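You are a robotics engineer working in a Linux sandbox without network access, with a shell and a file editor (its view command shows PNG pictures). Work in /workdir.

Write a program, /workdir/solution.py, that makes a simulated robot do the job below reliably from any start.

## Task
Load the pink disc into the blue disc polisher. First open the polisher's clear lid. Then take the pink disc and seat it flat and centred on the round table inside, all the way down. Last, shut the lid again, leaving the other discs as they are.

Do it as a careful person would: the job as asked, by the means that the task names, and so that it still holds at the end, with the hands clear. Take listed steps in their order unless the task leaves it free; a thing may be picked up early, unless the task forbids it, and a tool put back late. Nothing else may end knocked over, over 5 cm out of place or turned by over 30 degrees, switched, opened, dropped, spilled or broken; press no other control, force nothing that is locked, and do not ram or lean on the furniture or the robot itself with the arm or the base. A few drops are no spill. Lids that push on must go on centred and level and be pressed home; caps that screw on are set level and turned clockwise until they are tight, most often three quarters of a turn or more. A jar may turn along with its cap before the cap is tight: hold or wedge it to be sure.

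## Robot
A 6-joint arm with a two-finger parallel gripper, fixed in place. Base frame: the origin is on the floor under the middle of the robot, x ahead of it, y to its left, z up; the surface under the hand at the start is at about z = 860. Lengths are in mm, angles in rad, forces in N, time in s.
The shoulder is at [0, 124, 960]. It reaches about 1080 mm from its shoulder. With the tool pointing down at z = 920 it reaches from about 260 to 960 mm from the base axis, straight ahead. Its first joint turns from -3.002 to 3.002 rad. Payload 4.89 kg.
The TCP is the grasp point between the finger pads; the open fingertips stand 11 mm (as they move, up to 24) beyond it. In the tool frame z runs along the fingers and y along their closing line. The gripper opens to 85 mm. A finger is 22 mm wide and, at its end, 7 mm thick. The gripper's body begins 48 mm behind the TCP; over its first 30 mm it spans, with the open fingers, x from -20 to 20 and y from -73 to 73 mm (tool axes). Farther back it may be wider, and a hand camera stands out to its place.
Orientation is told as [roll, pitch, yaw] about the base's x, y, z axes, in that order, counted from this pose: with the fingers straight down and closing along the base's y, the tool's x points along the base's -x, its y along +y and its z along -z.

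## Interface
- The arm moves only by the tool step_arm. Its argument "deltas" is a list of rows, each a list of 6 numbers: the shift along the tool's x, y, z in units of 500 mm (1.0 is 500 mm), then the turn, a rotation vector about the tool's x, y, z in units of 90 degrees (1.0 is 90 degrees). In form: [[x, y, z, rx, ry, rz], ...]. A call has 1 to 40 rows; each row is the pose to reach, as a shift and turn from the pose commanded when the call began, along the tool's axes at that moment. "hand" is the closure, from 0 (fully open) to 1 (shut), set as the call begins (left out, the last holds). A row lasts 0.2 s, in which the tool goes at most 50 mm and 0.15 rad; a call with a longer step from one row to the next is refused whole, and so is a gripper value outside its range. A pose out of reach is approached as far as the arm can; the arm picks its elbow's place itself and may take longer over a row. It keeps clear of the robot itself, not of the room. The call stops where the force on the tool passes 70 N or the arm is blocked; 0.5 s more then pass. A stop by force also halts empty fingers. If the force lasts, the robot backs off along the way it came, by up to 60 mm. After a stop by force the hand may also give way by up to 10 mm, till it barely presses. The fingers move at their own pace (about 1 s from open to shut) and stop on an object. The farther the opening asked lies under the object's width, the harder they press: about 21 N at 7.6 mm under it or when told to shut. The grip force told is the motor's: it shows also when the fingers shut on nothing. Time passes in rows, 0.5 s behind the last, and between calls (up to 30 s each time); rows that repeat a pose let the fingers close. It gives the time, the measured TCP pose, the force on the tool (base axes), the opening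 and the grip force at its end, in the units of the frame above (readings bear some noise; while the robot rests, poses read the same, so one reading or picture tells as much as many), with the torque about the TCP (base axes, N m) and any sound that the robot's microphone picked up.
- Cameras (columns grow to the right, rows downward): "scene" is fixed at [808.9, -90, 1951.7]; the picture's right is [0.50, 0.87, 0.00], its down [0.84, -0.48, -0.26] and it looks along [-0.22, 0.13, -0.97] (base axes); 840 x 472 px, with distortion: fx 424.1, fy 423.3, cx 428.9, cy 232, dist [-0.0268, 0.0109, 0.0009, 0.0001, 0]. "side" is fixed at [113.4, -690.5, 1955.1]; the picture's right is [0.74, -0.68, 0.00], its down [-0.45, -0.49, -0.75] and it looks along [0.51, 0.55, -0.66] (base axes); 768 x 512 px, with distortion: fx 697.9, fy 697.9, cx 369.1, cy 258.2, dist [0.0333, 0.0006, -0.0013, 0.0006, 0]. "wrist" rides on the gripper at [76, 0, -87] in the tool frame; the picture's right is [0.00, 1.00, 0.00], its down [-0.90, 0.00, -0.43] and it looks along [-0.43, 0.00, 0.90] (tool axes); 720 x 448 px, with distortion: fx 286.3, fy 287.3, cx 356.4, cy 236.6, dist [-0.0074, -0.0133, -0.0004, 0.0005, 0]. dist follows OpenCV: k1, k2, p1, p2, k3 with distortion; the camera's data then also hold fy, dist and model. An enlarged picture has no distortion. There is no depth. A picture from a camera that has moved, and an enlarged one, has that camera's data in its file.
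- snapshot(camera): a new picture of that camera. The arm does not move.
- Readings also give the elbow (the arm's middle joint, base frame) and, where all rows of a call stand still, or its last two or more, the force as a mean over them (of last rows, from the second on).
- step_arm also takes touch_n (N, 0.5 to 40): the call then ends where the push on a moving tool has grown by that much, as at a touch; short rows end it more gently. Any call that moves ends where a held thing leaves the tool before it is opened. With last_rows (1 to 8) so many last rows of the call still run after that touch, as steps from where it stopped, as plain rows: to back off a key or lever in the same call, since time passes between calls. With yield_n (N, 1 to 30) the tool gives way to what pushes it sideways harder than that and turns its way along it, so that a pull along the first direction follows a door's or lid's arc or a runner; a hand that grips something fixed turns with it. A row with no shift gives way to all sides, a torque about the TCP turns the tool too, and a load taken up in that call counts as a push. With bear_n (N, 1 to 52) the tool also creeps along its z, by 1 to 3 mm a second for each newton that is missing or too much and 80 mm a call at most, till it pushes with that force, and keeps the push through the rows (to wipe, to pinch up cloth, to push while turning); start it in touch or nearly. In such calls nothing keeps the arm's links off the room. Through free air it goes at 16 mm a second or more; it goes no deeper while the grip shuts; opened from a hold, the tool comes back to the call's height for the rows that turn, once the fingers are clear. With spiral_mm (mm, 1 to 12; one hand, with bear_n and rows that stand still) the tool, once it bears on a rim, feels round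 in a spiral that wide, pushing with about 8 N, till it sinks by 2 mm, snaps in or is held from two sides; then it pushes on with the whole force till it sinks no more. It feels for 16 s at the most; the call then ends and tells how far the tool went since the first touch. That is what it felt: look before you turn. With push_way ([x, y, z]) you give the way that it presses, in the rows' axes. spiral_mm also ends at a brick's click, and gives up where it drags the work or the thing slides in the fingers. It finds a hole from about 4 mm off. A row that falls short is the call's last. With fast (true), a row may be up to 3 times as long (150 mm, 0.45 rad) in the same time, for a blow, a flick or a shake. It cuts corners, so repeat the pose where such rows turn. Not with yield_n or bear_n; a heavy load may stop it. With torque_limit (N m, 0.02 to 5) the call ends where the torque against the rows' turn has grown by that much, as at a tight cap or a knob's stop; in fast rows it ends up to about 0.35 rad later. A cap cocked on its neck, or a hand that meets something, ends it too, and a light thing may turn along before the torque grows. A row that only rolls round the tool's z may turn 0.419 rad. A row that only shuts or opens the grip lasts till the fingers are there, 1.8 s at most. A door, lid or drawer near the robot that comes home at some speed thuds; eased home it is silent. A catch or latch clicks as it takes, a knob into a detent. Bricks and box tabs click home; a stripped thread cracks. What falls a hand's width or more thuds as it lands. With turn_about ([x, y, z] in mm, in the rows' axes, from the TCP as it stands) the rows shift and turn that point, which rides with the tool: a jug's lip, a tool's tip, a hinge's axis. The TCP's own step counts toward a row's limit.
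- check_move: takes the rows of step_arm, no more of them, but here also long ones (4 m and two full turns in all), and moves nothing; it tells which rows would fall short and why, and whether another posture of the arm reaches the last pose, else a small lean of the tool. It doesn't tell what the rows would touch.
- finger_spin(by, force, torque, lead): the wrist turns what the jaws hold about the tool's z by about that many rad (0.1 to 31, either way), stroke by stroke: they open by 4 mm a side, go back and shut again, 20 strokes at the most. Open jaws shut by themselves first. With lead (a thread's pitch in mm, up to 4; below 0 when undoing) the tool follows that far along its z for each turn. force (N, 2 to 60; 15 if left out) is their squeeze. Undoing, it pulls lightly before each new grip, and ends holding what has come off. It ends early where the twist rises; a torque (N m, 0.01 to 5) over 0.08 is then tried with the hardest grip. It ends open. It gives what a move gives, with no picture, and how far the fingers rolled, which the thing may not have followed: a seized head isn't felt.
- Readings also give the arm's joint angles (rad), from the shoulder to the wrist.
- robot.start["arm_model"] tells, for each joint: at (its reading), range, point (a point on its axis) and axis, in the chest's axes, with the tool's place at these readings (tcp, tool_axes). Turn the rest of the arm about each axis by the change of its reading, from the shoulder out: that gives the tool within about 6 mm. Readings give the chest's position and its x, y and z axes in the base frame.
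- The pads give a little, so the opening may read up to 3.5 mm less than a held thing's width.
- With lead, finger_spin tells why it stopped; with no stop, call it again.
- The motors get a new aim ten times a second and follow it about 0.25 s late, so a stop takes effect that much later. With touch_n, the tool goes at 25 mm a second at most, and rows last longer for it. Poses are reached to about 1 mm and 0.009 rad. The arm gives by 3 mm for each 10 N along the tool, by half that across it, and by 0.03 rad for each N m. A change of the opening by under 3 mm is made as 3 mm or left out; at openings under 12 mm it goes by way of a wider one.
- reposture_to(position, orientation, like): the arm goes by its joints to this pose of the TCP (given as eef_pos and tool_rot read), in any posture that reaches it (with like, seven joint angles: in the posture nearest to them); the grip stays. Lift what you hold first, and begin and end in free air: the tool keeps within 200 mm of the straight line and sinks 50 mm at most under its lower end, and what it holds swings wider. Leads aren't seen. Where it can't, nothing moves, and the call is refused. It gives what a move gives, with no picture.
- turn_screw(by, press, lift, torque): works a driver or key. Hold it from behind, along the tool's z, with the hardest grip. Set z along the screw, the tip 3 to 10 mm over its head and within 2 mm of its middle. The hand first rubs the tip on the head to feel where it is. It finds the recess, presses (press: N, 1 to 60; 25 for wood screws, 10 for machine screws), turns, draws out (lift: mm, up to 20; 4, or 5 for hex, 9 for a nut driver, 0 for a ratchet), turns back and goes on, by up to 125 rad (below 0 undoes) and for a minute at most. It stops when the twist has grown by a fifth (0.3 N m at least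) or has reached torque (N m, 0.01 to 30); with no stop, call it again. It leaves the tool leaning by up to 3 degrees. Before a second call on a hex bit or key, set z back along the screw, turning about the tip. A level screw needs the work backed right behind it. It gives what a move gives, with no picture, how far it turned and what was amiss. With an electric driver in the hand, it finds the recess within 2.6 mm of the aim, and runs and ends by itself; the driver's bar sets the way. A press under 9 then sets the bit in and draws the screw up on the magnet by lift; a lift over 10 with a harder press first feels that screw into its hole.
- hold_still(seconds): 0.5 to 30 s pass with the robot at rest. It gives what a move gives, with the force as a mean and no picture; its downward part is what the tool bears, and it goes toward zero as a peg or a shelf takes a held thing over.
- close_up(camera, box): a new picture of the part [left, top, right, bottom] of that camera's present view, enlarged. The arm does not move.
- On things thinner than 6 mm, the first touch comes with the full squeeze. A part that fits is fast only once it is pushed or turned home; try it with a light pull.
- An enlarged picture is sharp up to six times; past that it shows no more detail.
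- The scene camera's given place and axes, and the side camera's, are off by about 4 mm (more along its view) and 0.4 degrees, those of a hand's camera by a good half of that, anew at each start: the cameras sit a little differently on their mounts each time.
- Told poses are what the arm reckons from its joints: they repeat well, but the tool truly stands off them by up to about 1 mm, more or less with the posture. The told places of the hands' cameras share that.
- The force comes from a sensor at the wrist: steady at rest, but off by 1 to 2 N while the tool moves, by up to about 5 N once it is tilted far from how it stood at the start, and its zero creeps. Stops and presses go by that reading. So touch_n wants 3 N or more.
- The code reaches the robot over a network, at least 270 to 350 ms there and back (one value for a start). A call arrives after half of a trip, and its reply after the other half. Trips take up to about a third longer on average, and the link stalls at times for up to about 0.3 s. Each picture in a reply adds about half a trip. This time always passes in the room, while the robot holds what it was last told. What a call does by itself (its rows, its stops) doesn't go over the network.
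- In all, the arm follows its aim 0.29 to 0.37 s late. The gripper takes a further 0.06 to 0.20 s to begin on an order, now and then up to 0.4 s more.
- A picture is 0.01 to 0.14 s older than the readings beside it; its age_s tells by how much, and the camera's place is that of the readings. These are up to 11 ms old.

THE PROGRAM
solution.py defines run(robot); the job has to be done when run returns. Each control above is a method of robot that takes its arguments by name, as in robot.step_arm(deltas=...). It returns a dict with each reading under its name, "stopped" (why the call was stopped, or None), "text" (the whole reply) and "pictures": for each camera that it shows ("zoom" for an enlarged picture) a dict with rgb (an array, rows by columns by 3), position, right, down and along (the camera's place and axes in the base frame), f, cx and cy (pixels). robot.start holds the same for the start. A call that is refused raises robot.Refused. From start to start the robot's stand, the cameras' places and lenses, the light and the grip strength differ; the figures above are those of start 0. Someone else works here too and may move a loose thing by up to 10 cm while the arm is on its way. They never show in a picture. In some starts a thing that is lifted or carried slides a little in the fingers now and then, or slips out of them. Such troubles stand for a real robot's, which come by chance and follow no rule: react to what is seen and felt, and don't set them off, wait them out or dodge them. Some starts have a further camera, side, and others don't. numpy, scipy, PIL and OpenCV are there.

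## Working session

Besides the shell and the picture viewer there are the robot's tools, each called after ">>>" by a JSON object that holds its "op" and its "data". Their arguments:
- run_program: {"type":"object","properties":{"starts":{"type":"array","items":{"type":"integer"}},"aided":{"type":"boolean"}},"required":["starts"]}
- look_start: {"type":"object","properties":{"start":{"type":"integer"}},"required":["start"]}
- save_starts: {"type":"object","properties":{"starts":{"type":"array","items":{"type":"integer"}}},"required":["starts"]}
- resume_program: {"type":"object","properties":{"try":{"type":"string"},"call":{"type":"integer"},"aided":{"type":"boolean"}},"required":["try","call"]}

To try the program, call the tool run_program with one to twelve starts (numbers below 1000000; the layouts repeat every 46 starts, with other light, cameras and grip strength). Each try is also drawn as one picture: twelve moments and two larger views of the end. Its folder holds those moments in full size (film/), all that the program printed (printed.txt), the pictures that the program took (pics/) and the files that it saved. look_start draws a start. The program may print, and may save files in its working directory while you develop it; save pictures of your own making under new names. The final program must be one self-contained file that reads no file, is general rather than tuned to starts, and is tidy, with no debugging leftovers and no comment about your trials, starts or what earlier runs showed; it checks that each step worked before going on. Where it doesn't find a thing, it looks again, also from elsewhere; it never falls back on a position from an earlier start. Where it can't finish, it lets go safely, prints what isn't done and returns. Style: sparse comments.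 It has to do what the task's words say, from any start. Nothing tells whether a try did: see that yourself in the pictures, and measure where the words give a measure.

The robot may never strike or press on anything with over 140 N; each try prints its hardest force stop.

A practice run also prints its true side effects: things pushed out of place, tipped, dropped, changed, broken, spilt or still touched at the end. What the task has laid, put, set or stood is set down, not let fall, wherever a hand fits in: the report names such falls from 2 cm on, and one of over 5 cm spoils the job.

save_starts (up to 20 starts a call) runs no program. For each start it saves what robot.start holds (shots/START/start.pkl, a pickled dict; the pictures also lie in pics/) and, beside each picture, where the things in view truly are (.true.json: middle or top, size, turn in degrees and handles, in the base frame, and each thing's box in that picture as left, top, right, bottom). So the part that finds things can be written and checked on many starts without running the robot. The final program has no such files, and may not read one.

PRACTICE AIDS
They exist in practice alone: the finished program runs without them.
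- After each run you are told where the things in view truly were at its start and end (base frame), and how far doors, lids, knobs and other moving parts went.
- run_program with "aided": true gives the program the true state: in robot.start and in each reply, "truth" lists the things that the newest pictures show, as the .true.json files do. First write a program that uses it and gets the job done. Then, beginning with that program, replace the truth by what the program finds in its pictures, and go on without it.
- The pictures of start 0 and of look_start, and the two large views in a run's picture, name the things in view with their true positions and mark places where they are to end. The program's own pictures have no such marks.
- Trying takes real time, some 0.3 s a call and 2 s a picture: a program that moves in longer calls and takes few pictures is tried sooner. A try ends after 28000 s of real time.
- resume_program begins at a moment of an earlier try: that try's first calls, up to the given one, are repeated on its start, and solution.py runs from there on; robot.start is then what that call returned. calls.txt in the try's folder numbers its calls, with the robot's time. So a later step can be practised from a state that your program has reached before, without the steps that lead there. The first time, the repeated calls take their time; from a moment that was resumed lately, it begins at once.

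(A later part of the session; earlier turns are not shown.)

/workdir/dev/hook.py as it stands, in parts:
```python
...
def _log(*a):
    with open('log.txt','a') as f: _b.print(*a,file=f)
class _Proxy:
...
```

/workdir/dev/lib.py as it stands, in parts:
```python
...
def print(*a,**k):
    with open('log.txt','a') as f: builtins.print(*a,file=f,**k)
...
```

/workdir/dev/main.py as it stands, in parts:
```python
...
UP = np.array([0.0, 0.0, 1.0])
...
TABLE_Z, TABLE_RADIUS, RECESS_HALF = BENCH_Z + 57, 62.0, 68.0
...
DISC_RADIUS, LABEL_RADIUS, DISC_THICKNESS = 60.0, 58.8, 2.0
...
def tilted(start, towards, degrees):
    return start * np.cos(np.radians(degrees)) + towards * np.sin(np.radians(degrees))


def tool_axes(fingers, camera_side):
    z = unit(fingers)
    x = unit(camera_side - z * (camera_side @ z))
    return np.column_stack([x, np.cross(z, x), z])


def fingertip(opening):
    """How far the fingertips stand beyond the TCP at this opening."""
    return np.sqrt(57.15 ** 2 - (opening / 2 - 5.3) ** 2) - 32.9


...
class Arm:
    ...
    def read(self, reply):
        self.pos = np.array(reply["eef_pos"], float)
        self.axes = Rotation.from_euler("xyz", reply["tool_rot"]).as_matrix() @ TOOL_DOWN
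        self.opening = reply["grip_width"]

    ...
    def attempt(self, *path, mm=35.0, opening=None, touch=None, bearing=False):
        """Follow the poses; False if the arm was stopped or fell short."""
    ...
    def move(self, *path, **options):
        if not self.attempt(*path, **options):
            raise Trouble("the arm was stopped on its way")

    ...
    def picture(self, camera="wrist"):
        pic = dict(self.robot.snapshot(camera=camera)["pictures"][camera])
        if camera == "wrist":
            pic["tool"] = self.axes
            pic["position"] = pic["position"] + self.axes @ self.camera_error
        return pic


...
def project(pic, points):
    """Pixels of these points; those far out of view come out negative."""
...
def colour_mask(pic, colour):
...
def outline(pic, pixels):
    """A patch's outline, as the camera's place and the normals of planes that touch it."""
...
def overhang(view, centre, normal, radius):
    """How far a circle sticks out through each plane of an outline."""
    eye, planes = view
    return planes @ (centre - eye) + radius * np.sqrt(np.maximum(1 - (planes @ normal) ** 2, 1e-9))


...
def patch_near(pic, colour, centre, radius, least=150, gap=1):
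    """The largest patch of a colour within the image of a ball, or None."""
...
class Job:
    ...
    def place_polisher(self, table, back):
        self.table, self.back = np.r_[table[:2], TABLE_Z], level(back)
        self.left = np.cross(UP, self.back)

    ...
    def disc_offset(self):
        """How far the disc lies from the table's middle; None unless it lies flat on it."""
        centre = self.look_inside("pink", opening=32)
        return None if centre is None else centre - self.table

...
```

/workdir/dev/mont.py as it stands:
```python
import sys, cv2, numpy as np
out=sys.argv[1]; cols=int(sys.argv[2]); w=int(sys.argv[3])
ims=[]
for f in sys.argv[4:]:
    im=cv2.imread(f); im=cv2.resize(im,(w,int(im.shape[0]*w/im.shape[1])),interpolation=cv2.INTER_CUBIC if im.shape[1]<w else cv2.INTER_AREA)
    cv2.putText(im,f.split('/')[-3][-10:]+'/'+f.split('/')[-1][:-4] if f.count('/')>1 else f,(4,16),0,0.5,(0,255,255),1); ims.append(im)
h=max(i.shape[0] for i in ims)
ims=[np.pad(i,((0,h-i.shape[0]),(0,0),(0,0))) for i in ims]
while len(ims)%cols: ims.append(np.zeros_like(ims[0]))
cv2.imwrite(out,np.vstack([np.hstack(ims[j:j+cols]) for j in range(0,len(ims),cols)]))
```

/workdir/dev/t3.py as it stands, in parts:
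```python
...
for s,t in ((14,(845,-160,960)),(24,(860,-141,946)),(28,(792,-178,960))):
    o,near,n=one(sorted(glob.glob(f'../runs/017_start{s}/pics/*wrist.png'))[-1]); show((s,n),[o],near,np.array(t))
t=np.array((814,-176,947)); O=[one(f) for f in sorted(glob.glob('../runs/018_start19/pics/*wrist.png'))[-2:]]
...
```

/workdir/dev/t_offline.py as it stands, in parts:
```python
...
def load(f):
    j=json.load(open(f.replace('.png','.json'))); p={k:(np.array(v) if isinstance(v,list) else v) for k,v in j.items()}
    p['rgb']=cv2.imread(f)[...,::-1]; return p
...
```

```bash
cd /workdir; ls runs/019_start35 runs/019_start35/pics; python3 - <<'E'
import json,glob
f=sorted(glob.glob('shots/0/pics/*true.json')+glob.glob('shots/0/*true.json'))
print(f)
for t in json.load(open(f[0])) if isinstance(json.load(open(f[0])),list) else [json.load(open(f[0]))]: print(str(t)[:1500])
E
```

```text
runs/019_start35:
calls.txt
film
film.png
log.txt
pics
printed.txt
solution.py

runs/019_start35/pics:
000_scene.json
000_scene.png
000_side.json
000_side.png
000_wrist.json
000_wrist.png
005_wrist.json
005_wrist.png
010_wrist.json
010_wrist.png
025_wrist.json
025_wrist.png
030_wrist.json
030_wrist.png
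035_wrist.json
035_wrist.png
039_wrist.json
039_wrist.png
042_wrist.json
042_wrist.png
054_wrist.json
054_wrist.png
057_wrist.json
057_wrist.png
060_wrist.json
060_wrist.png
069_wrist.json
069_wrist.png
084_wrist.json
084_wrist.png
093_wrist.json
093_wrist.png
100_wrist.json
100_wrist.png
106_wrist.json
106_wrist.png
115_wrist.json
115_wrist.png
118_wrist.json
118_wrist.png
124_wrist.json
124_wrist.png
132_wrist.json
132_wrist.png
138_wrist.json
138_wrist.png
146_wrist.json
146_wrist.png
149_wrist.json
149_wrist.png
157_wrist.json
157_wrist.png
165_wrist.json
165_wrist.png
173_wrist.json
173_wrist.png
181_wrist.json
181_wrist.png
['shots/0/pics/000_scene.true.json', 'shots/0/pics/000_side.true.json', 'shots/0/pics/000_wrist.true.json']
{'time_s': 0.0, 'things': [{'name': 'disc polisher lid', 'centre': [747.0, 82.0, 940.0], 'handles': [[704.0, 40.0, 966.0]], 'moves': 'turns', 'axis': [-0.71, 0.71, 0.0], 'pivot': [806.0, 141.0, 937.0], 'now': -0.0, 'shut_open': [0.0, 100.0], 'box': [438, 246, 515, 324]}, {'name': 'disc', 'centre': [833.0, -228.0, 926.0], 'size': [120.0, 120.0, 2.0], 'yaw': -45.0, 'tilt': 93, 'foot_top_z': [866.0, 986.0], 'box': [369, 357, 387, 411]}, {'name': 'disc polisher well', 'top': [750.0, 85.0, 917.0], 'size': [132.0, 132.0], 'yaw': -45.0}, {'name': 'disc copier copy key', 'centre': [450.0, 238.0, 1037.0], 'moves': 'slides', 'axis': [0.71, 0.71, 0.0], 'now': -0.0, 'shut_open': [0.0, 3.0], 'box': [469, 132, 474, 144]}, {'name': 'disc copier verify key', 'centre': [506.0, 181.0, 1037.0], 'moves': 'slides', 'axis': [0.71, 0.71, 0.0], 'now': -0.0, 'shut_open': [0.0, 3.0], 'box': [461, 162, 466, 174]}, {'name': 'slide scanner scan key', 'centre': [271.0, 415.0, 974.0], 'moves': 'slides', 'axis': [0.0, 0.0, -1.0], 'now': -0.0, 'shut_open': [0.0, 3.0], 'box':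 [489, 62, 495, 71]}, {'name': 'disc copier upper tray', 'centre': [517.0, 248.0, 968.0], 'handles': [[459.0, 190.0, 975.0]], 'moves': 'slides', 'axis': [-0.71, -0.71, 0.0], 'now': 0.0, 'shut_open': [0.0, 150.0], 'box': [451, 144, 471, 193]}, {'name': 'disc copier', 'centre': [566.0, 297.0, 980.0], 'size': [190.0, 240.0, 240.0], 'yaw': -45.0, 'tilt': 0, 'foot_top_z': [860.0, 1100.0], 'box': [455, 106, 585, 235]}, {'name': 'slide scanner',
```

```bash
cd /workdir; sed -n 50,70p runs/019_start35/calls.txt | cut -c1-150; grep -n -E "^(5[0-9]|6[0-4]) |fit_lying|view_polisher" runs/019_start35/log.txt | cut -c1-150 | head -30
```

```text
50 100.7 s step_arm
51 102.7 s step_arm
52 107.7 s step_arm
53 108.0 s snapshot
54 109.6 s step_arm
55 115.8 s step_arm
56 119.2 s step_arm
57 121.1 s step_arm
58 123.3 s step_arm
59 124.9 s step_arm
60 129.7 s step_arm
61 131.3 s step_arm
62 133.1 s step_arm
63 134.7 s step_arm
64 135.0 s snapshot
65 139.6 s step_arm
66 142.7 s step_arm
67 146.1 s step_arm
68 147.2 s step_arm
69 149.0 s step_arm
70 152.8 s step_arm
1:2 view_polisher 5.4 [ 710.8  171.9 1159.6] f [ 0.3 -0.6 -0.7] w 85.1 q6 -2.251  
2:3 view_polisher 6.6 [ 710.6  172.1 1159.6] f [ 0.1 -0.4 -0.5] w 85.1 q6 -2.25  
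3:4 view_polisher truth [([832.0, -158.0, 926.0], 93, -45.0)] [-0.0]
5:6 view_polisher 12.6 [ 748.5  127.  1160.4] f [-0.6 -0.5  0. ] w 85.1 q6 0.066  
6:7 view_polisher 14.9 [ 759.3  114.5 1160.3] f [ 0.3  0.2 -0.5] w 85.1 q6 0.761  
7:8 view_polisher truth [([832.0, -158.0, 926.0], 93, -45.0)] [-0.0]
9:   >> view_polisher True (array([749.5, 154.8, 917. ]), np.float64(45.00000135755306))
59:50 pull_disc 100.7 [ 834.5 -155.6 1015.8] f [-0.2 -0.1 -0.7] w 1.6 q6 -2.721  
60:51 pull_disc 102.7 [ 834.6 -155.5 1126.2] f [ 0.2 -0.3 -0.8] w 1.6 q6 -2.721  
62:52 look_inside 107.7 [ 750.5  155.  1133.1] f [ 0.1 -1.4  0.1] w 1.6 q6 0.035  
63:53 look_inside truth [([749.0, 155.0, 1093.0], 90, 180.0)] [96.4]
64:   >> fit_lying [748.5 154.6 917. ] 
66:54 lay_disc 109.6 [ 748.7  164.6 1065. ] f [ 0.3 -0.8 -0.4] w 1.6 q6 0.047  
67:55 lay_disc 115.8 [ 749.6  164.6 1017.5] f [-0.2 -0.3  0.1] w 1.6 q6 0.049 stopped in row 27: the force on the tool changed by as much as was ask 
68:56 lay_disc 119.2 [748.7 138.7 989.6] f [1.4 0.9 1.6] w 1.6 q6 -0.346  
69:57 lay_disc 121.1 [748.7 138.7 989.5] f [1.2 0.7 1.4] w 8.0 q6 -0.344  
70:58 lay_disc 123.3 [ 748.   118.6 1008.9] f [1.5 1.3 1.4] w 8.0 q6 -0.384  
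71:59 lay_disc 124.9 [ 748.   118.6 1008.8] f [1.  0.8 1.9] w 32.0 q6 -0.372  
72:60 lay_disc 129.7 [748.7 102.1 947.9] f [ 0.4 -0.3  0.6] w 32.0 q6 -0.162  
73:61 lay_disc 131.3 [748.7  96.3 947.3] f [0.2 0.  0.4] w 32.0 q6 -0.169  
74:62 lay_disc 133.1 [ 747.9  154.4 1041.9] f [ 0.4 -0.5 -1. ] w 32.0 q6 0.028  
76:63 look_inside 134.7 [ 747.7  154.4 1133.7] f [ 0.1 -0.6 -0.5] w 32.0 q6 0.028  
77:64 look_inside truth [([747.0, 154.0, 918.0], 0, -180.0)] [96.5]
78:   >> fit_lying [745.5 152.4 919. ] 
88:   >> fit_lying [753.6 152.9 919. ] 
96:   >> fit_lying [753.7 152.9 919. ] 
104:   >> fit_lying [753.7 153.  919. ] 
114:   >> fit_lying [751.5 152.4 919. ] 
122:   >> fit_lying [751.4 152.9 919. ] 
130:   >> fit_lying [751.5 152.7 919. ] 
```

View /workdir/runs/019_start35/pics/084_wrist.png

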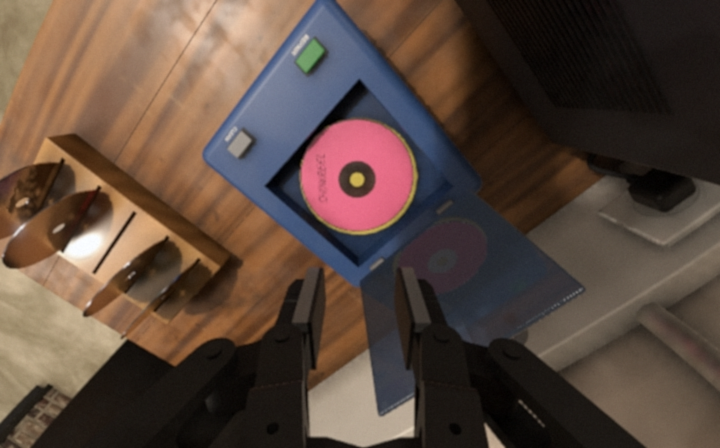

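```bash
cd /workdir/dev; cat > exp_nudge.py <<'E'

def run(robot):
    r=_Proxy(robot); job=Job(r); arm=job.arm
    job.place_polisher(np.array([748.5,154.6]),np.array([1,1,0.])); arm.camera_error=np.array([-0.3,-1.6,4.3])
    def zoom(name,point,half):
        pic=arm.picture(); px=project(pic,point[None])[0]
        box=[int(px[0]-half),int(px[1]-half),int(px[0]+half),int(px[1]+half)]
        rep=r.close_up(camera='wrist',box=box); z=rep['pictures']['zoom']
        cv2.imwrite(name+'.png',np.asarray(z['rgb'])[...,::-1]); _pk.dump(dict(z),open(name+'.pkl','wb'))
        _log(name,{k:v for k,v in z.items() if k!='rgb'},z['rgb'].shape,[t for t in rep.get('truth',[]) if 'well' in t['name'] or t['name']=='disc'])
    zoom('z0',job.table,85)
    corner=np.array([-1.,0,0]); side=np.cross(UP,corner)
    axes = tool_axes(tilted(-UP, corner, 25), -side * np.sign(side @ job.back))
    inner_edge = fingertip(0) * axes[:, 2] - 7 * tilted(corner, UP, 25)
    def at(radius, height): return job.table + radius * corner + height * UP - inner_edge, axes
    arm.move(at(30, 90), at(68.5, 25), opening=0)
    arm.attempt(at(68.5,-3),mm=3,touch=4); zoom('z1',at(62,0)[0]+inner_edge,70)
    arm.attempt(at(64,-3),mm=.7,touch=4.5); zoom('z2',at(62,0)[0]+inner_edge,70)
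    arm.attempt(at(61,-3),mm=.7,touch=4.5); zoom('z3',at(62,0)[0]+inner_edge,70)
    arm.move((arm.pos+2*corner,axes)); zoom('z4',at(62,0)[0]+inner_edge,70)
    arm.move((arm.pos + 30 * UP, axes), at(30, 90)); 
    job.disc_offset(); zoom('z5',job.table,85)
E
cat main.py hook.py exp_nudge.py > ../solution.py
```

```text
(no output)
```

>>> {"op": "resume_program", "data": {"try": "019_start35", "call": 63, "aided": true}}

```text
start 35: the program ran to its end; ended at 160 s after 20 calls; force stops 0; side effects: none; picture: runs/020_start35/film.png
truly, at the start (base frame, mm): disc polisher lid middle [747.0, 153.0, 940.0], turned to -0.0 degrees (shut 0.0, open 100.0); disc middle [832.0, -158.0, 926.0], turned -45.0 degrees; disc polisher well top [750.0, 156.0, 917.0], turned -45.0 degrees; disc copier copy key middle [450.0, 308.0, 1037.0], slid to -0.0 (shut 0.0, open 3.0); slide scanner scan key middle [271.0, 486.0, 974.0], slid to -0.0 (shut 0.0, open 3.0); disc copier verify key middle [506.0, 252.0, 1037.0], slid to -0.0 (shut 0.0, open 3.0); reel recorder take-up reel middle [151.0, 678.0, 1130.0], turned to 0.0 degrees (shut 0.0, open 360.0); slide scanner film switch middle [274.0, 418.0, 894.0], turned to -0.0 degrees (shut 0.0, open 40.0); photo slide middle [153.0, 407.0, 891.0], turned -45.0 degrees; photo slide middle [130.0, 385.0, 891.0], turned -45.0 degrees; photo slide middle [175.0, 430.0, 891.0], turned -45.0 degrees; photo slide middle [107.0, 362.0, 891.0], turned -45.0 degrees; slide scanner middle [311.0, 495.0, 915.0], turned -45.0 degrees; disc copier upper tray middle [516.0, 318.0, 968.0], slid to 0.0 (shut 0.0, open 150.0)
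truly, at the end (base frame, mm): disc polisher lid middle [814.0, 220.0, 1019.0], turned to 96.5 degrees (shut 0.0, open 100.0); disc middle [753.0, 154.0, 918.0], turned -180.0 degrees; disc polisher well top [750.0, 156.0, 917.0], turned -45.0 degrees; disc polisher table middle [750.0, 156.0, 914.0], turned to -0.2 degrees (shut 0.0, open 360.0); disc polisher repair key middle [638.0, 115.0, 939.0], slid to -0.0 (shut 0.0, open 3.0); disc polisher clean key middle [709.0, 44.0, 939.0], slid to -0.0 (shut 0.0, open 3.0); disc polisher middle [735.0, 141.0, 897.0], turned -45.0 degrees; disc copier verify key middle [506.0, 252.0, 1037.0], slid to -0.0 (shut 0.0, open 3.0); disc polisher plug middle [950.0, 257.0, 955.0], turned -45.0 degrees; disc polisher cord middle [900.0, 237.0, 876.0]; disc copier middle [566.0, 368.0, 980.0], turned -45.0 degrees; disc copier upper tray middle [516.0, 318.0, 968.0], slid to 0.0 (shut 0.0, open 150.0); disc copier plug middle [752.0, 455.0, 955.0], turned -45.0 degrees; disc copier copy key middle [450.0, 308.0, 1037.0], slid to -0.0 (shut 0.0, open 3.0); disc middle [896.0, -94.0, 926.0], turned -45.0 degrees; disc middle [864.0, -126.0, 926.0], turned -45.0 degrees
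truly, parts that move: disc polisher lid turns from 0 (shut) to 100 (open) degrees: -0 at the start, -0 to 97.1 on the way, 96.5 at the end; disc copier copy key slides from 0 (shut) to 3 (open) mm: -0 at the start, -0 to -0 on the way, -0 at the end; slide scanner scan key slides from 0 (shut) to 3 (open) mm: -0 at the start, -0 to -0 on the way, -0 at the end; disc copier verify key slides from 0 (shut) to 3 (open) mm: -0 at the start, -0 to -0 on the way, -0 at the end; reel recorder take-up reel turns from 0 (shut) to 360 (open) degrees: 0 at the start, 0 to 0 on the way, 0 at the end; slide scanner film switch turns from 0 (shut) to 40 (open) degrees: -0 at the start, -0 to -0 on the way, -0 at the end; disc copier upper tray slides from 0 (shut) to 150 (open) mm: 0 at the start, 0 to 0 on the way, 0 at the end; disc polisher repair key slides from 0 (shut) to 3 (open) mm: -0 at the start, -0 to -0 on the way, -0 at the end
```

```bash
cd /workdir; cut -c1-900 runs/020_start35/log.txt; cd runs/020_start35; python3 ../../dev/mont.py /tmp/m.png 3 500 z0.png z1.png z2.png z3.png z4.png z5.png
```

```text
1 zoom truth [([747.0, 154.0, 918.0], 0, -180.0)] [96.5]
2 zoom truth [([747.0, 154.0, 918.0], 0, -180.0)] [96.5]
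z0 {'position': array([ 671.5,  154.3, 1220.5]), 'right': array([-0.,  1.,  0.]), 'down': array([0.9, 0. , 0.4]), 'along': array([ 0.4,  0. , -0.9]), 'f': 758.3, 'cx': 358.6, 'cy': 374.9, 'age_s': 0.024} (450, 720, 3) [{'name': 'disc', 'centre': [747.0, 154.0, 918.0], 'size': [120.0, 120.0, 2.0], 'yaw': -180.0, 'tilt': 0, 'foot_top_z': [917.0, 919.0]}, {'name': 'disc polisher well', 'top': [750.0, 156.0, 917.0], 'size': [132.0, 132.0], 'yaw': -45.0}, {'name': 'disc', 'centre': [896.0, -94.0, 926.0], 'size': [120.0, 120.0, 2.0], 'yaw': -45.0, 'tilt': 93, 'foot_top_z': [866.0, 986.0]}]
3 run 140.2 [684.9 154.9 967.8] f [ 1.5 -0.3 -0.4] w 0.0 q6 -1.546  
4 run 143.2 [684.4 154.7 938.6] f [ 0.7 -0.6  0.4] w 0.0 q6 -1.546  
5 zoom truth [([747.0, 154.0, 918.0], 0, -180.0)] [96.5]
6 zoom truth [([747.0, 154.0, 918.0], 0, -180.0)] [96.5]
z1 {'position': array([ 720.7,   79.1, 1017.3]), 'right': array([-0.9, -0. ,  0.4]), 'down': array([0.2, 0.9, 0.4]), 'along': array([-0.4,  0.4, -0.8]), 'f': 919.4, 'cx': 435.5, 'cy': 43.5, 'age_s': 0.046} (450, 720, 3) [{'name': 'disc', 'centre': [747.0, 154.0, 918.0], 'size': [120.0, 120.0, 2.0], 'yaw': -180.0, 'tilt': 0, 'foot_top_z': [917.0, 919.0]}, {'name': 'disc polisher well', 'top': [750.0, 156.0, 917.0], 'size': [132.0, 132.0], 'yaw': -45.0}]
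7 run 146.6 [687.8 154.2 939.1] f [-0.9 -0.1  2.5] w 0.0 q6 -1.546  
8 zoom truth [([750.0, 153.0, 918.0], 0, -180.0)] [96.5]
9 zoom truth [([750.0, 153.0, 918.0], 0, -180.0)] [96.5]
z2 {'position': array([ 724.4,   78.6, 1017.6]), 'right': array([-0.9, -0. ,  0.4]), 'down': array([0.2, 0.9, 0.4]), 'along': array([-0.4,  0.4, -0.8]), 'f': 919.4, 'cx': 412.9, 'cy': 50.0, 'age_s': 0.025} (450, 720, 3) [{'name': 'disc', 'centre': [750.0, 153.0, 918.0], 'size': [120.0, 120.0, 2.0], 'yaw': -180.0, 'tilt': 0, 'foot_top_z': [917.0, 919.0]}, {'name': 'disc polisher well', 'top': [750.0, 156.0, 917.0], 'size': [132.0, 132.0], 'yaw': -45.0}]
10 run 149.7 [690.8 154.7 939. ] f [-1.6 -0.3  2.7] w 0.0 q6 -1.546  
11 zoom truth [([753.0, 154.0, 918.0], 0, -180.0)] [96.5]
12 zoom truth [([753.0, 154.0, 918.0], 0, -180.0)] [96.5]
z3 {'position': array([ 727.4,   79. , 1017.4]), 'right': array([-0.9, -0. ,  0.4]), 'down': array([0.2, 0.9, 0.4]), 'along': array([-0.4,  0.4, -0.8]), 'f': 920.3, 'cx': 390.4, 'cy': 56.3, 'age_s': 0.029} (450, 720, 3) [{'name': 'disc', 'centre': [753.0, 154.0, 918.0], 'size': [120.0, 120.0, 2.0], 'yaw': -180.0, 'tilt': 0, 'foot_top_z': [917.0, 919.0]}, {'name': 'disc polisher well', 'top': [750.0, 156.0, 917.0], 'size': [132.0, 132.0], 'yaw': -45.0}]
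13 run 151.9 [690.2 154.7 938.6] f [ 0.4 -0.5 -0.7] w 0.0 q6 -1.546  
14 zoom truth [([753.0, 154.0, 918.0], 0, -180.0)] [96.5]
15 zoom truth [([753.0, 154.0, 918.0], 0, -180.0)] [96.5]
z4 {'position': array([ 726.2,   79.3, 1016.3]), 'right': array([-0.9, -0. ,  0.4]), 'down': array([0.2, 0.9, 0.4]), 'along': array([-0.4,  0.4, -0.8]), 'f': 920.3, 'cx': 396.9, 'cy': 50.0, 'age_s': 0.048} (450, 720, 3) [{'name': 'disc', 'centre': [753.0, 154.0, 918.0], 'size': [120.0, 120.0, 2.0], 'yaw': -180.0, 'tilt': 0, 'foot_top_z': [917.0, 919.0]}, {'name': 'disc polisher well', 'top': [750.0, 156.0, 917.0], 'size': [132.0, 132.0], 'yaw': -45.0}]
16 run 154.8 [ 721.   155.  1031.9] f [ 1.  -0.6 -0.3] w 0.0 q6 -1.538  
17 look_inside 158.6 [ 748.6  154.6 1133.8] f [ 0.4 -0.6 -0.1] w 32.0 q6 0.028  
18 look_inside truth [([753.0, 154.0, 918.0], 0, -180.0)] [96.5]
   >> fit_lying [753.9 152.6 919. ] 
   >> look_inside [753.9 152.6 917. ] 
   >> disc_offset [ 5.4 -2.   0. ] 
19 zoom truth [([753.0, 154.0, 918.0], 0, -180.0)] [96.5]
20 zoom truth [([753.0, 154.0, 918.0], 0, -180.0)] [96.5]
z5 {'position': array([ 671.9,  154.3, 1220.2]), 'right': array([-0.,  1.,  0.]), 'down': array([0.9, 0. , 0.4]), 'along': array([ 0.4,  0. , -0.9]), 'f': 757.8, 'cx': 358.6, 'cy': 377.5, 'age_s': 0.053} (450, 720, 3) [{'name': 'disc', 'centre': [753.0, 154.0, 918.0], 'size': [120.0, 120.0, 2.0], 'yaw': -180.0, 'tilt': 0, 'foot_top_z': [917.0, 919.0]}, {'name': 'disc polisher well', 'top': [750.0, 156.0, 917.0], 'size': [132.0, 132.0], 'yaw': -45.0}, {'name': 'disc', 'centre': [896.0, -94.0, 926.0], 'size': [120.0, 120.0, 2.0], 'yaw': -45.0, 'tilt': 93, 'foot_top_z': [866.0, 986.0]}, {'name': 'disc', 'centre': [864.0, -126.0, 926.0], 'size': [120.0, 120.0, 2.0], 'yaw': -45.0, 'tilt': 93, 'foot_top_z':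 [866.0, 986.0]}]
```

View /tmp/m.png

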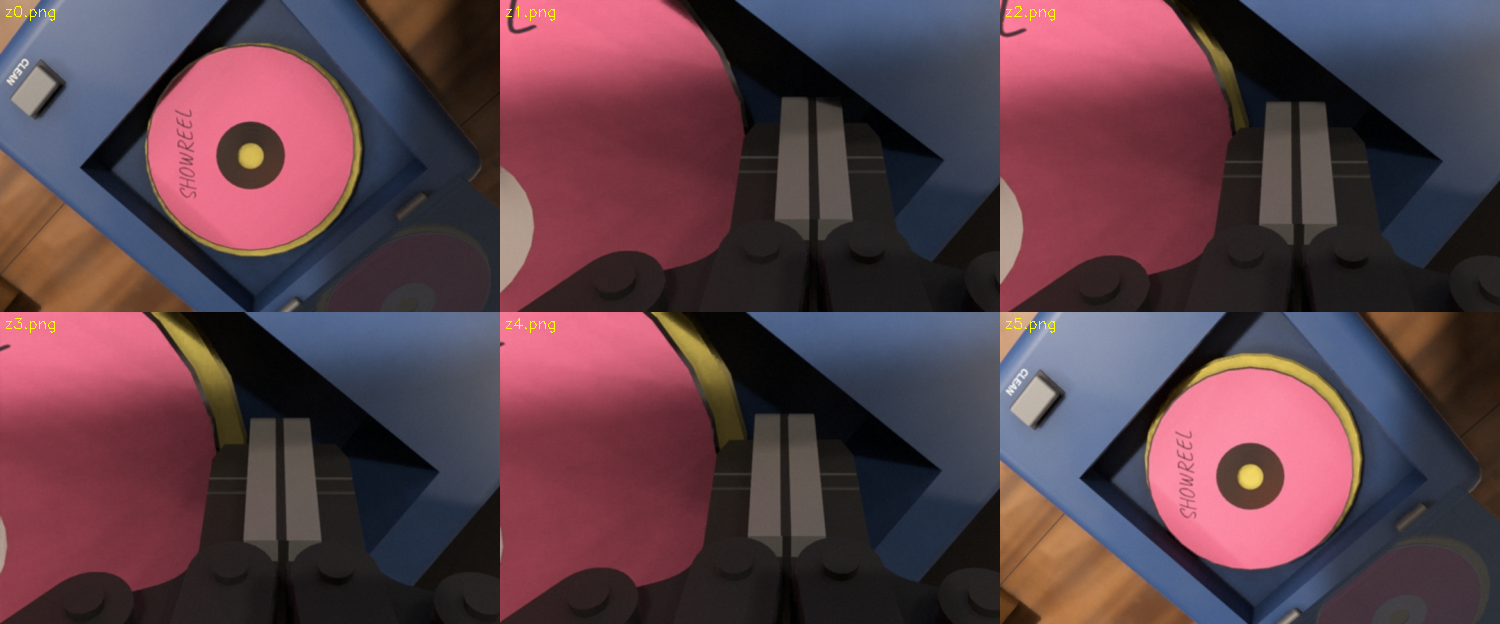

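```bash
cd /workdir/dev; cat > exp_nudge.py <<'E'

def run(robot):
    r=_Proxy(robot); job=Job(r); arm=job.arm
    job.place_polisher(np.array([749.6,155.3]),np.array([1,1,0.])); arm.camera_error=np.array([-0.3,-1.6,4.3])
    def zoom(name,point,half):
        pic=arm.picture(); px=project(pic,point[None])[0]
        box=[int(px[0]-half),int(px[1]-half),int(px[0]+half),int(px[1]+half)]
        rep=r.close_up(camera='wrist',box=box); z=rep['pictures']['zoom']
        cv2.imwrite(name+'.png',np.asarray(z['rgb'])[...,::-1]); _pk.dump(dict(z),open(name+'.pkl','wb'))
    axes=tool_axes(-UP, job.left - job.back)
    for i,(off,shift,press) in enumerate((((-3,-2),(3,2),1.0),((0,0),(-4,0),0.6),((-4,0),(4,0),1.5))):
        c=job.table+np.r_[off,0]+UP*(DISC_THICKNESS+fingertip(32))
        arm.move((c+5*UP,axes),opening=32)
        arm.attempt((c-4*UP,axes),mm=1,touch=3)
        p=np.r_[arm.pos[:2],arm.pos[2]-press]
        arm.attempt((p,axes),(p,axes),bearing=True)
        arm.attempt((p+np.r_[shift,0],axes),(p+np.r_[shift,0],axes),mm=1,bearing=True)
        arm.move((p+np.r_[shift,6],axes),mm=1.5)
        job.disc_offset(); zoom('z%d'%i,job.table,85)
E
cat main.py hook.py exp_nudge.py > ../solution.py
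```

```text
(no output)
```

>>> {"op": "resume_program", "data": {"try": "019_start35", "call": 63, "aided": true}}

```text
start 35: the program ran to its end; ended at 176 s after 27 calls; force stops 0; side effects: none; picture: runs/021_start35/film.png
truly, at the start (base frame, mm): disc polisher lid middle [747.0, 153.0, 940.0], turned to -0.0 degrees (shut 0.0, open 100.0); disc middle [832.0, -158.0, 926.0], turned -45.0 degrees; disc polisher well top [750.0, 156.0, 917.0], turned -45.0 degrees; disc copier copy key middle [450.0, 308.0, 1037.0], slid to -0.0 (shut 0.0, open 3.0); slide scanner scan key middle [271.0, 486.0, 974.0], slid to -0.0 (shut 0.0, open 3.0); disc copier verify key middle [506.0, 252.0, 1037.0], slid to -0.0 (shut 0.0, open 3.0); reel recorder take-up reel middle [151.0, 678.0, 1130.0], turned to 0.0 degrees (shut 0.0, open 360.0); slide scanner film switch middle [274.0, 418.0, 894.0], turned to -0.0 degrees (shut 0.0, open 40.0); photo slide middle [153.0, 407.0, 891.0], turned -45.0 degrees; photo slide middle [130.0, 385.0, 891.0], turned -45.0 degrees; photo slide middle [175.0, 430.0, 891.0], turned -45.0 degrees; photo slide middle [107.0, 362.0, 891.0], turned -45.0 degrees; slide scanner middle [311.0, 495.0, 915.0], turned -45.0 degrees; disc copier upper tray middle [516.0, 318.0, 968.0], slid to 0.0 (shut 0.0, open 150.0)
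truly, at the end (base frame, mm): disc polisher lid middle [814.0, 220.0, 1019.0], turned to 96.6 degrees (shut 0.0, open 100.0); disc middle [748.0, 154.0, 918.0], turned -176.0 degrees; disc polisher well top [750.0, 156.0, 917.0], turned -45.0 degrees; disc polisher table middle [750.0, 156.0, 914.0], turned to 2.7 degrees (shut 0.0, open 360.0); disc polisher repair key middle [638.0, 115.0, 939.0], slid to -0.0 (shut 0.0, open 3.0); disc polisher clean key middle [709.0, 44.0, 939.0], slid to -0.0 (shut 0.0, open 3.0); disc polisher middle [735.0, 141.0, 897.0], turned -45.0 degrees; disc copier verify key middle [506.0, 252.0, 1037.0], slid to -0.0 (shut 0.0, open 3.0); disc polisher plug middle [950.0, 257.0, 955.0], turned -45.0 degrees; disc polisher cord middle [900.0, 237.0, 876.0]; disc copier middle [566.0, 368.0, 980.0], turned -45.0 degrees; disc copier upper tray middle [516.0, 318.0, 968.0], slid to 0.0 (shut 0.0, open 150.0); disc copier plug middle [752.0, 455.0, 955.0], turned -45.0 degrees; disc copier copy key middle [450.0, 308.0, 1037.0], slid to -0.0 (shut 0.0, open 3.0); disc middle [896.0, -94.0, 926.0], turned -45.0 degrees; disc middle [864.0, -126.0, 926.0], turned -45.0 degrees
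truly, parts that move: disc polisher lid turns from 0 (shut) to 100 (open) degrees: -0 at the start, -0 to 96.6 on the way, 96.6 at the end; disc copier copy key slides from 0 (shut) to 3 (open) mm: -0 at the start, -0 to -0 on the way, -0 at the end; slide scanner scan key slides from 0 (shut) to 3 (open) mm: -0 at the start, -0 to -0 on the way, -0 at the end; disc copier verify key slides from 0 (shut) to 3 (open) mm: -0 at the start, -0 to -0 on the way, -0 at the end; reel recorder take-up reel turns from 0 (shut) to 360 (open) degrees: 0 at the start, 0 to 0 on the way, 0 at the end; slide scanner film switch turns from 0 (shut) to 40 (open) degrees: -0 at the start, -0 to -0 on the way, -0 at the end; disc copier upper tray slides from 0 (shut) to 150 (open) mm: 0 at the start, 0 to 0 on the way, 0 at the end; disc polisher table turns from 0 (shut) to 360 (open) degrees: -0.5 at the start, -3.9 to 2.7 on the way, 2.7 at the end
```

```bash
cd /workdir; cut -c1-200 runs/021_start35/log.txt
```

```text
1 run 136.8 [748.  153.1 947.7] f [-0.3 -0.8 -0.7] w 32.0 q6 0.026  
2 run 139.5 [747.2 153.1 942.6] f [-0.1 -0.8  0.8] w 32.0 q6 0.026 stopped in row 9: the force on the tool changed by as much as was aske 
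3 run 140.9 [747.2 153.1 942.6] f [-0.2 -1.   2.7] w 32.0 q6 0.026  
4 run 142.9 [749.9 155.3 942.5] f [-1.7 -1.3  3.2] w 32.0 q6 0.028  
5 run 144.7 [749.9 155.5 947.3] f [-0.1 -0.5  0.4] w 32.0 q6 0.028  
6 look_inside 146.9 [ 749.6  155.4 1133.9] f [ 0.2 -0.6 -0.4] w 32.0 q6 0.037  
7 look_inside truth [([747.0, 154.0, 918.0], 0, -179.0)] [96.5]
   >> fit_lying [745.4 152.3 919. ] 
   >> look_inside [745.4 152.3 917. ] 
   >> disc_offset [-4.2 -3.   0. ] 
8 zoom truth [([747.0, 154.0, 918.0], 0, -179.0)] [96.5]
9 zoom truth [([747.0, 154.0, 918.0], 0, -179.0)] [96.5]
10 run 150.8 [749.  155.6 947.3] f [ 0.3 -0.7  0. ] w 32.0 q6 0.033  
11 run 153.4 [749.5 154.7 942.8] f [ 0.5 -1.   0.2] w 32.0 q6 0.028 stopped in row 9: the force on the tool changed by as much as was aske 
12 run 154.8 [749.5 154.7 942.8] f [-0.1 -0.7  2.2] w 32.0 q6 0.028  
13 run 156.8 [745.6 155.2 942.6] f [ 1.7 -0.4  2.4] w 32.0 q6 0.028  
14 run 158.6 [745.  155.1 947.4] f [ 0.2 -0.6 -0.6] w 32.0 q6 0.028  
15 look_inside 160.8 [ 749.5  156.8 1134. ] f [ 0.5 -1.1 -0.6] w 32.0 q6 0.031  
16 look_inside truth [([747.0, 154.0, 918.0], 0, 177.0)] [96.6]
   >> fit_lying [745.4 152.7 919. ] 
   >> look_inside [745.4 152.7 917. ] 
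   >> disc_offset [-4.2 -2.6  0. ] 
17 zoom truth [([747.0, 154.0, 918.0], 0, 177.0)] [96.6]
18 zoom truth [([747.0, 154.0, 918.0], 0, 177.0)] [96.6]
19 run 164.6 [745.7 155.4 947.3] f [ 0.  -0.9  0.3] w 32.0 q6 0.038  
20 run 167.3 [745.9 155.  942.8] f [-0.2 -0.7  0.6] w 32.0 q6 0.037 stopped in row 9: the force on the tool changed by as much as was aske 
21 run 168.7 [745.9 154.9 942.6] f [-0.3 -1.1  4.1] w 32.0 q6 0.026  
22 run 170.7 [749.2 154.9 942.4] f [-1.8  0.4  5. ] w 32.0 q6 0.024  
23 run 172.5 [749.7 155.3 946.7] f [-0.1 -0.6 -0.3] w 32.0 q6 0.026  
24 look_inside 174.7 [ 749.5  155.3 1133.6] f [-0.2 -0.5 -0.3] w 32.0 q6 0.026  
25 look_inside truth [([748.0, 154.0, 918.0], 0, -176.0)] [96.6]
   >> fit_lying [746.4 152.3 919. ] 
   >> look_inside [746.4 152.3 917. ] 
   >> disc_offset [-3.2 -3.   0. ] 
26 zoom truth [([748.0, 154.0, 918.0], 0, -176.0)] [96.6]
27 zoom truth [([748.0, 154.0, 918.0], 0, -176.0)] [96.6]
```

```bash
cd /workdir/dev; cat > t_diff.py <<'E'
import pickle,sys,glob
exec(open('main.py').read())
def patch_all(pic, colour, centre, radius):
    rim = np.array([centre + radius * np.array([np.cos(a),np.sin(a),0]) for a in np.radians(range(0, 360, 15))])
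    mask = colour_mask(pic, colour)
    mask &= cv2.fillConvexPoly(np.zeros_like(mask), project(pic,rim).astype(np.int32), 1)
    mask = cv2.morphologyEx(mask, cv2.MORPH_OPEN, np.ones((2, 2)))
    return np.argwhere(mask)[:,::-1]
def fit_on_table(pic,near):
    pink=patch_near(pic,'pink',near,80); yel=patch_all(pic,'yellow',near,72)
    disc,both=outline(pic,pink),outline(pic,np.vstack([pink,yel]))
    def residuals(p):
        c=p[:3]; m=np.r_[p[3:],p[2]-DISC_THICKNESS]
        return np.r_[overhang(disc,c,UP,LABEL_RADIUS),np.maximum(overhang(both,m,UP,TABLE_RADIUS),overhang(both,c,UP,LABEL_RADIUS))]
    f=least_squares(residuals,np.r_[near[:2],TABLE_Z+2,near[:2]],loss='soft_l1',f_scale=0.3)
    return f.x,f.x[:2]-f.x[3:],f.fun
np.set_printoptions(precision=2,suppress=True,linewidth=200)
for f in ['020_start35/z0','020_start35/z5','021_start35/z0','021_start35/z1','021_start35/z2']:
    pic=pickle.load(open('../runs/'+f+'.pkl','rb')); print(list(pic.keys()))
    x,o,r=fit_on_table(pic,np.array([749,155,917.]))
    print(f,x,o,np.abs(r[:60]).max(),np.round(r[60::3],1))
E
python3 t_diff.py
```

```text
['position', 'right', 'down', 'along', 'f', 'cx', 'cy', 'age_s', 'rgb']
020_start35/z0 [746.66 155.26 922.92 749.39 157.67] [-2.72 -2.41] 0.637358271434934 [-0.2 -0.1 -0.2  0.1 -0.   0.1 -0.2 -0.1 -0.3 -0.1 -0.4 -1.4  0.6  0.3 -1.3  0.3 -0.  -0.   0.  -0.2]
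['position', 'right', 'down', 'along', 'f', 'cx', 'cy', 'age_s', 'rgb']
020_start35/z5 [752.92 155.02 923.73 749.11 157.37] [ 3.81 -2.35] 1.6820825533491117 [-0.2 -0.3 -0.   0.8  0.   0.   0.2 -1.7 -0.6  0.1  0.2 -0.8  0.8  0.3 -1.   0.4  0.1  0.2  0.1 -0.1]
['position', 'right', 'down', 'along', 'f', 'cx', 'cy', 'age_s', 'rgb']
021_start35/z0 [746.84 155.49 922.7  749.19 157.85] [-2.34 -2.37] 0.4936143322307558 [-0.1 -0.1 -0.3  0.1 -0.1  0.4 -0.2 -0.3 -0.3 -0.   0.  -1.3  0.5  0.  -1.2  0.1 -0.1  0.1  0.1 -0.2]
['position', 'right', 'down', 'along', 'f', 'cx', 'cy', 'age_s', 'rgb']
021_start35/z1 [746.76 155.8  922.95 749.54 157.91] [-2.78 -2.11] 0.6058609227969214 [-0.4 -0.3 -0.2 -0.1  0.1 -0.  -0.1 -0.2 -0.1 -0.2  0.1 -1.2  0.5  0.2 -1.4 -0.1  0.1  0.1 -0.1  0. ]
['position', 'right', 'down', 'along', 'f', 'cx', 'cy', 'age_s', 'rgb']
021_start35/z2 [747.33 155.41 922.96 749.43 158.01] [-2.1 -2.6] 0.5656657757306007 [-0.  -0.1 -0.2  0.   0.  -0.  -0.1 -0.4 -0.2  0.3 -0.3 -1.   0.5 -0.1 -1.2 -0.2 -0.1  0.2  0.1 -0.2]
```

```bash
cd /workdir; cat runs/01[4-9]*/log.txt | grep -E " (pull_disc|look_inside|_dropping|lay_disc) [0-9]" | grep -o -E " w [0-9.]+" | awk '$2<6{print $2}' | sort -n | uniq -c; grep -h -B1 "left the tool" runs/*/log.txt | cut -c1-140
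```

```text
      3 0.0
     56 1.5
     79 1.6
     28 1.7
      7 1.9
      5 2.0
      1 2.1
35 pull_disc 73.8 [ 834.  -225.5 1014.8] f [0.2 0.1 0.5] w 1.7 q6 -2.8  
36 pull_disc 75.4 [ 833.8 -225.  1085.3] f [-0.5  0.7  0.6] w 0.0 q6 -2.798 stopped in row 4: the held thing left the tool; the commanded po
--
34 pull_disc 71.8 [ 834.4 -156.4  965.6] f [-0.7 -0.2  0.9] w 1.6 q6 -2.714  
35 pull_disc 74.0 [ 835.4 -155.9 1015.7] f [-0.4 -0.5 -0.2] w 0.0 q6 -2.714 stopped in row 5: the held thing left the tool; the commanded po
--
50 grip_disc 98.2 [ 863.4 -184.5  965.5] f [ 0.1 -0.4  0. ] w 1.6 q6 -2.751  
51 pull_disc 100.5 [ 863.3 -184.6 1015.6] f [ 0.   0.2 -0.3] w 0.0 q6 -2.74 stopped in row 5: the held thing left the tool; the commanded po
```

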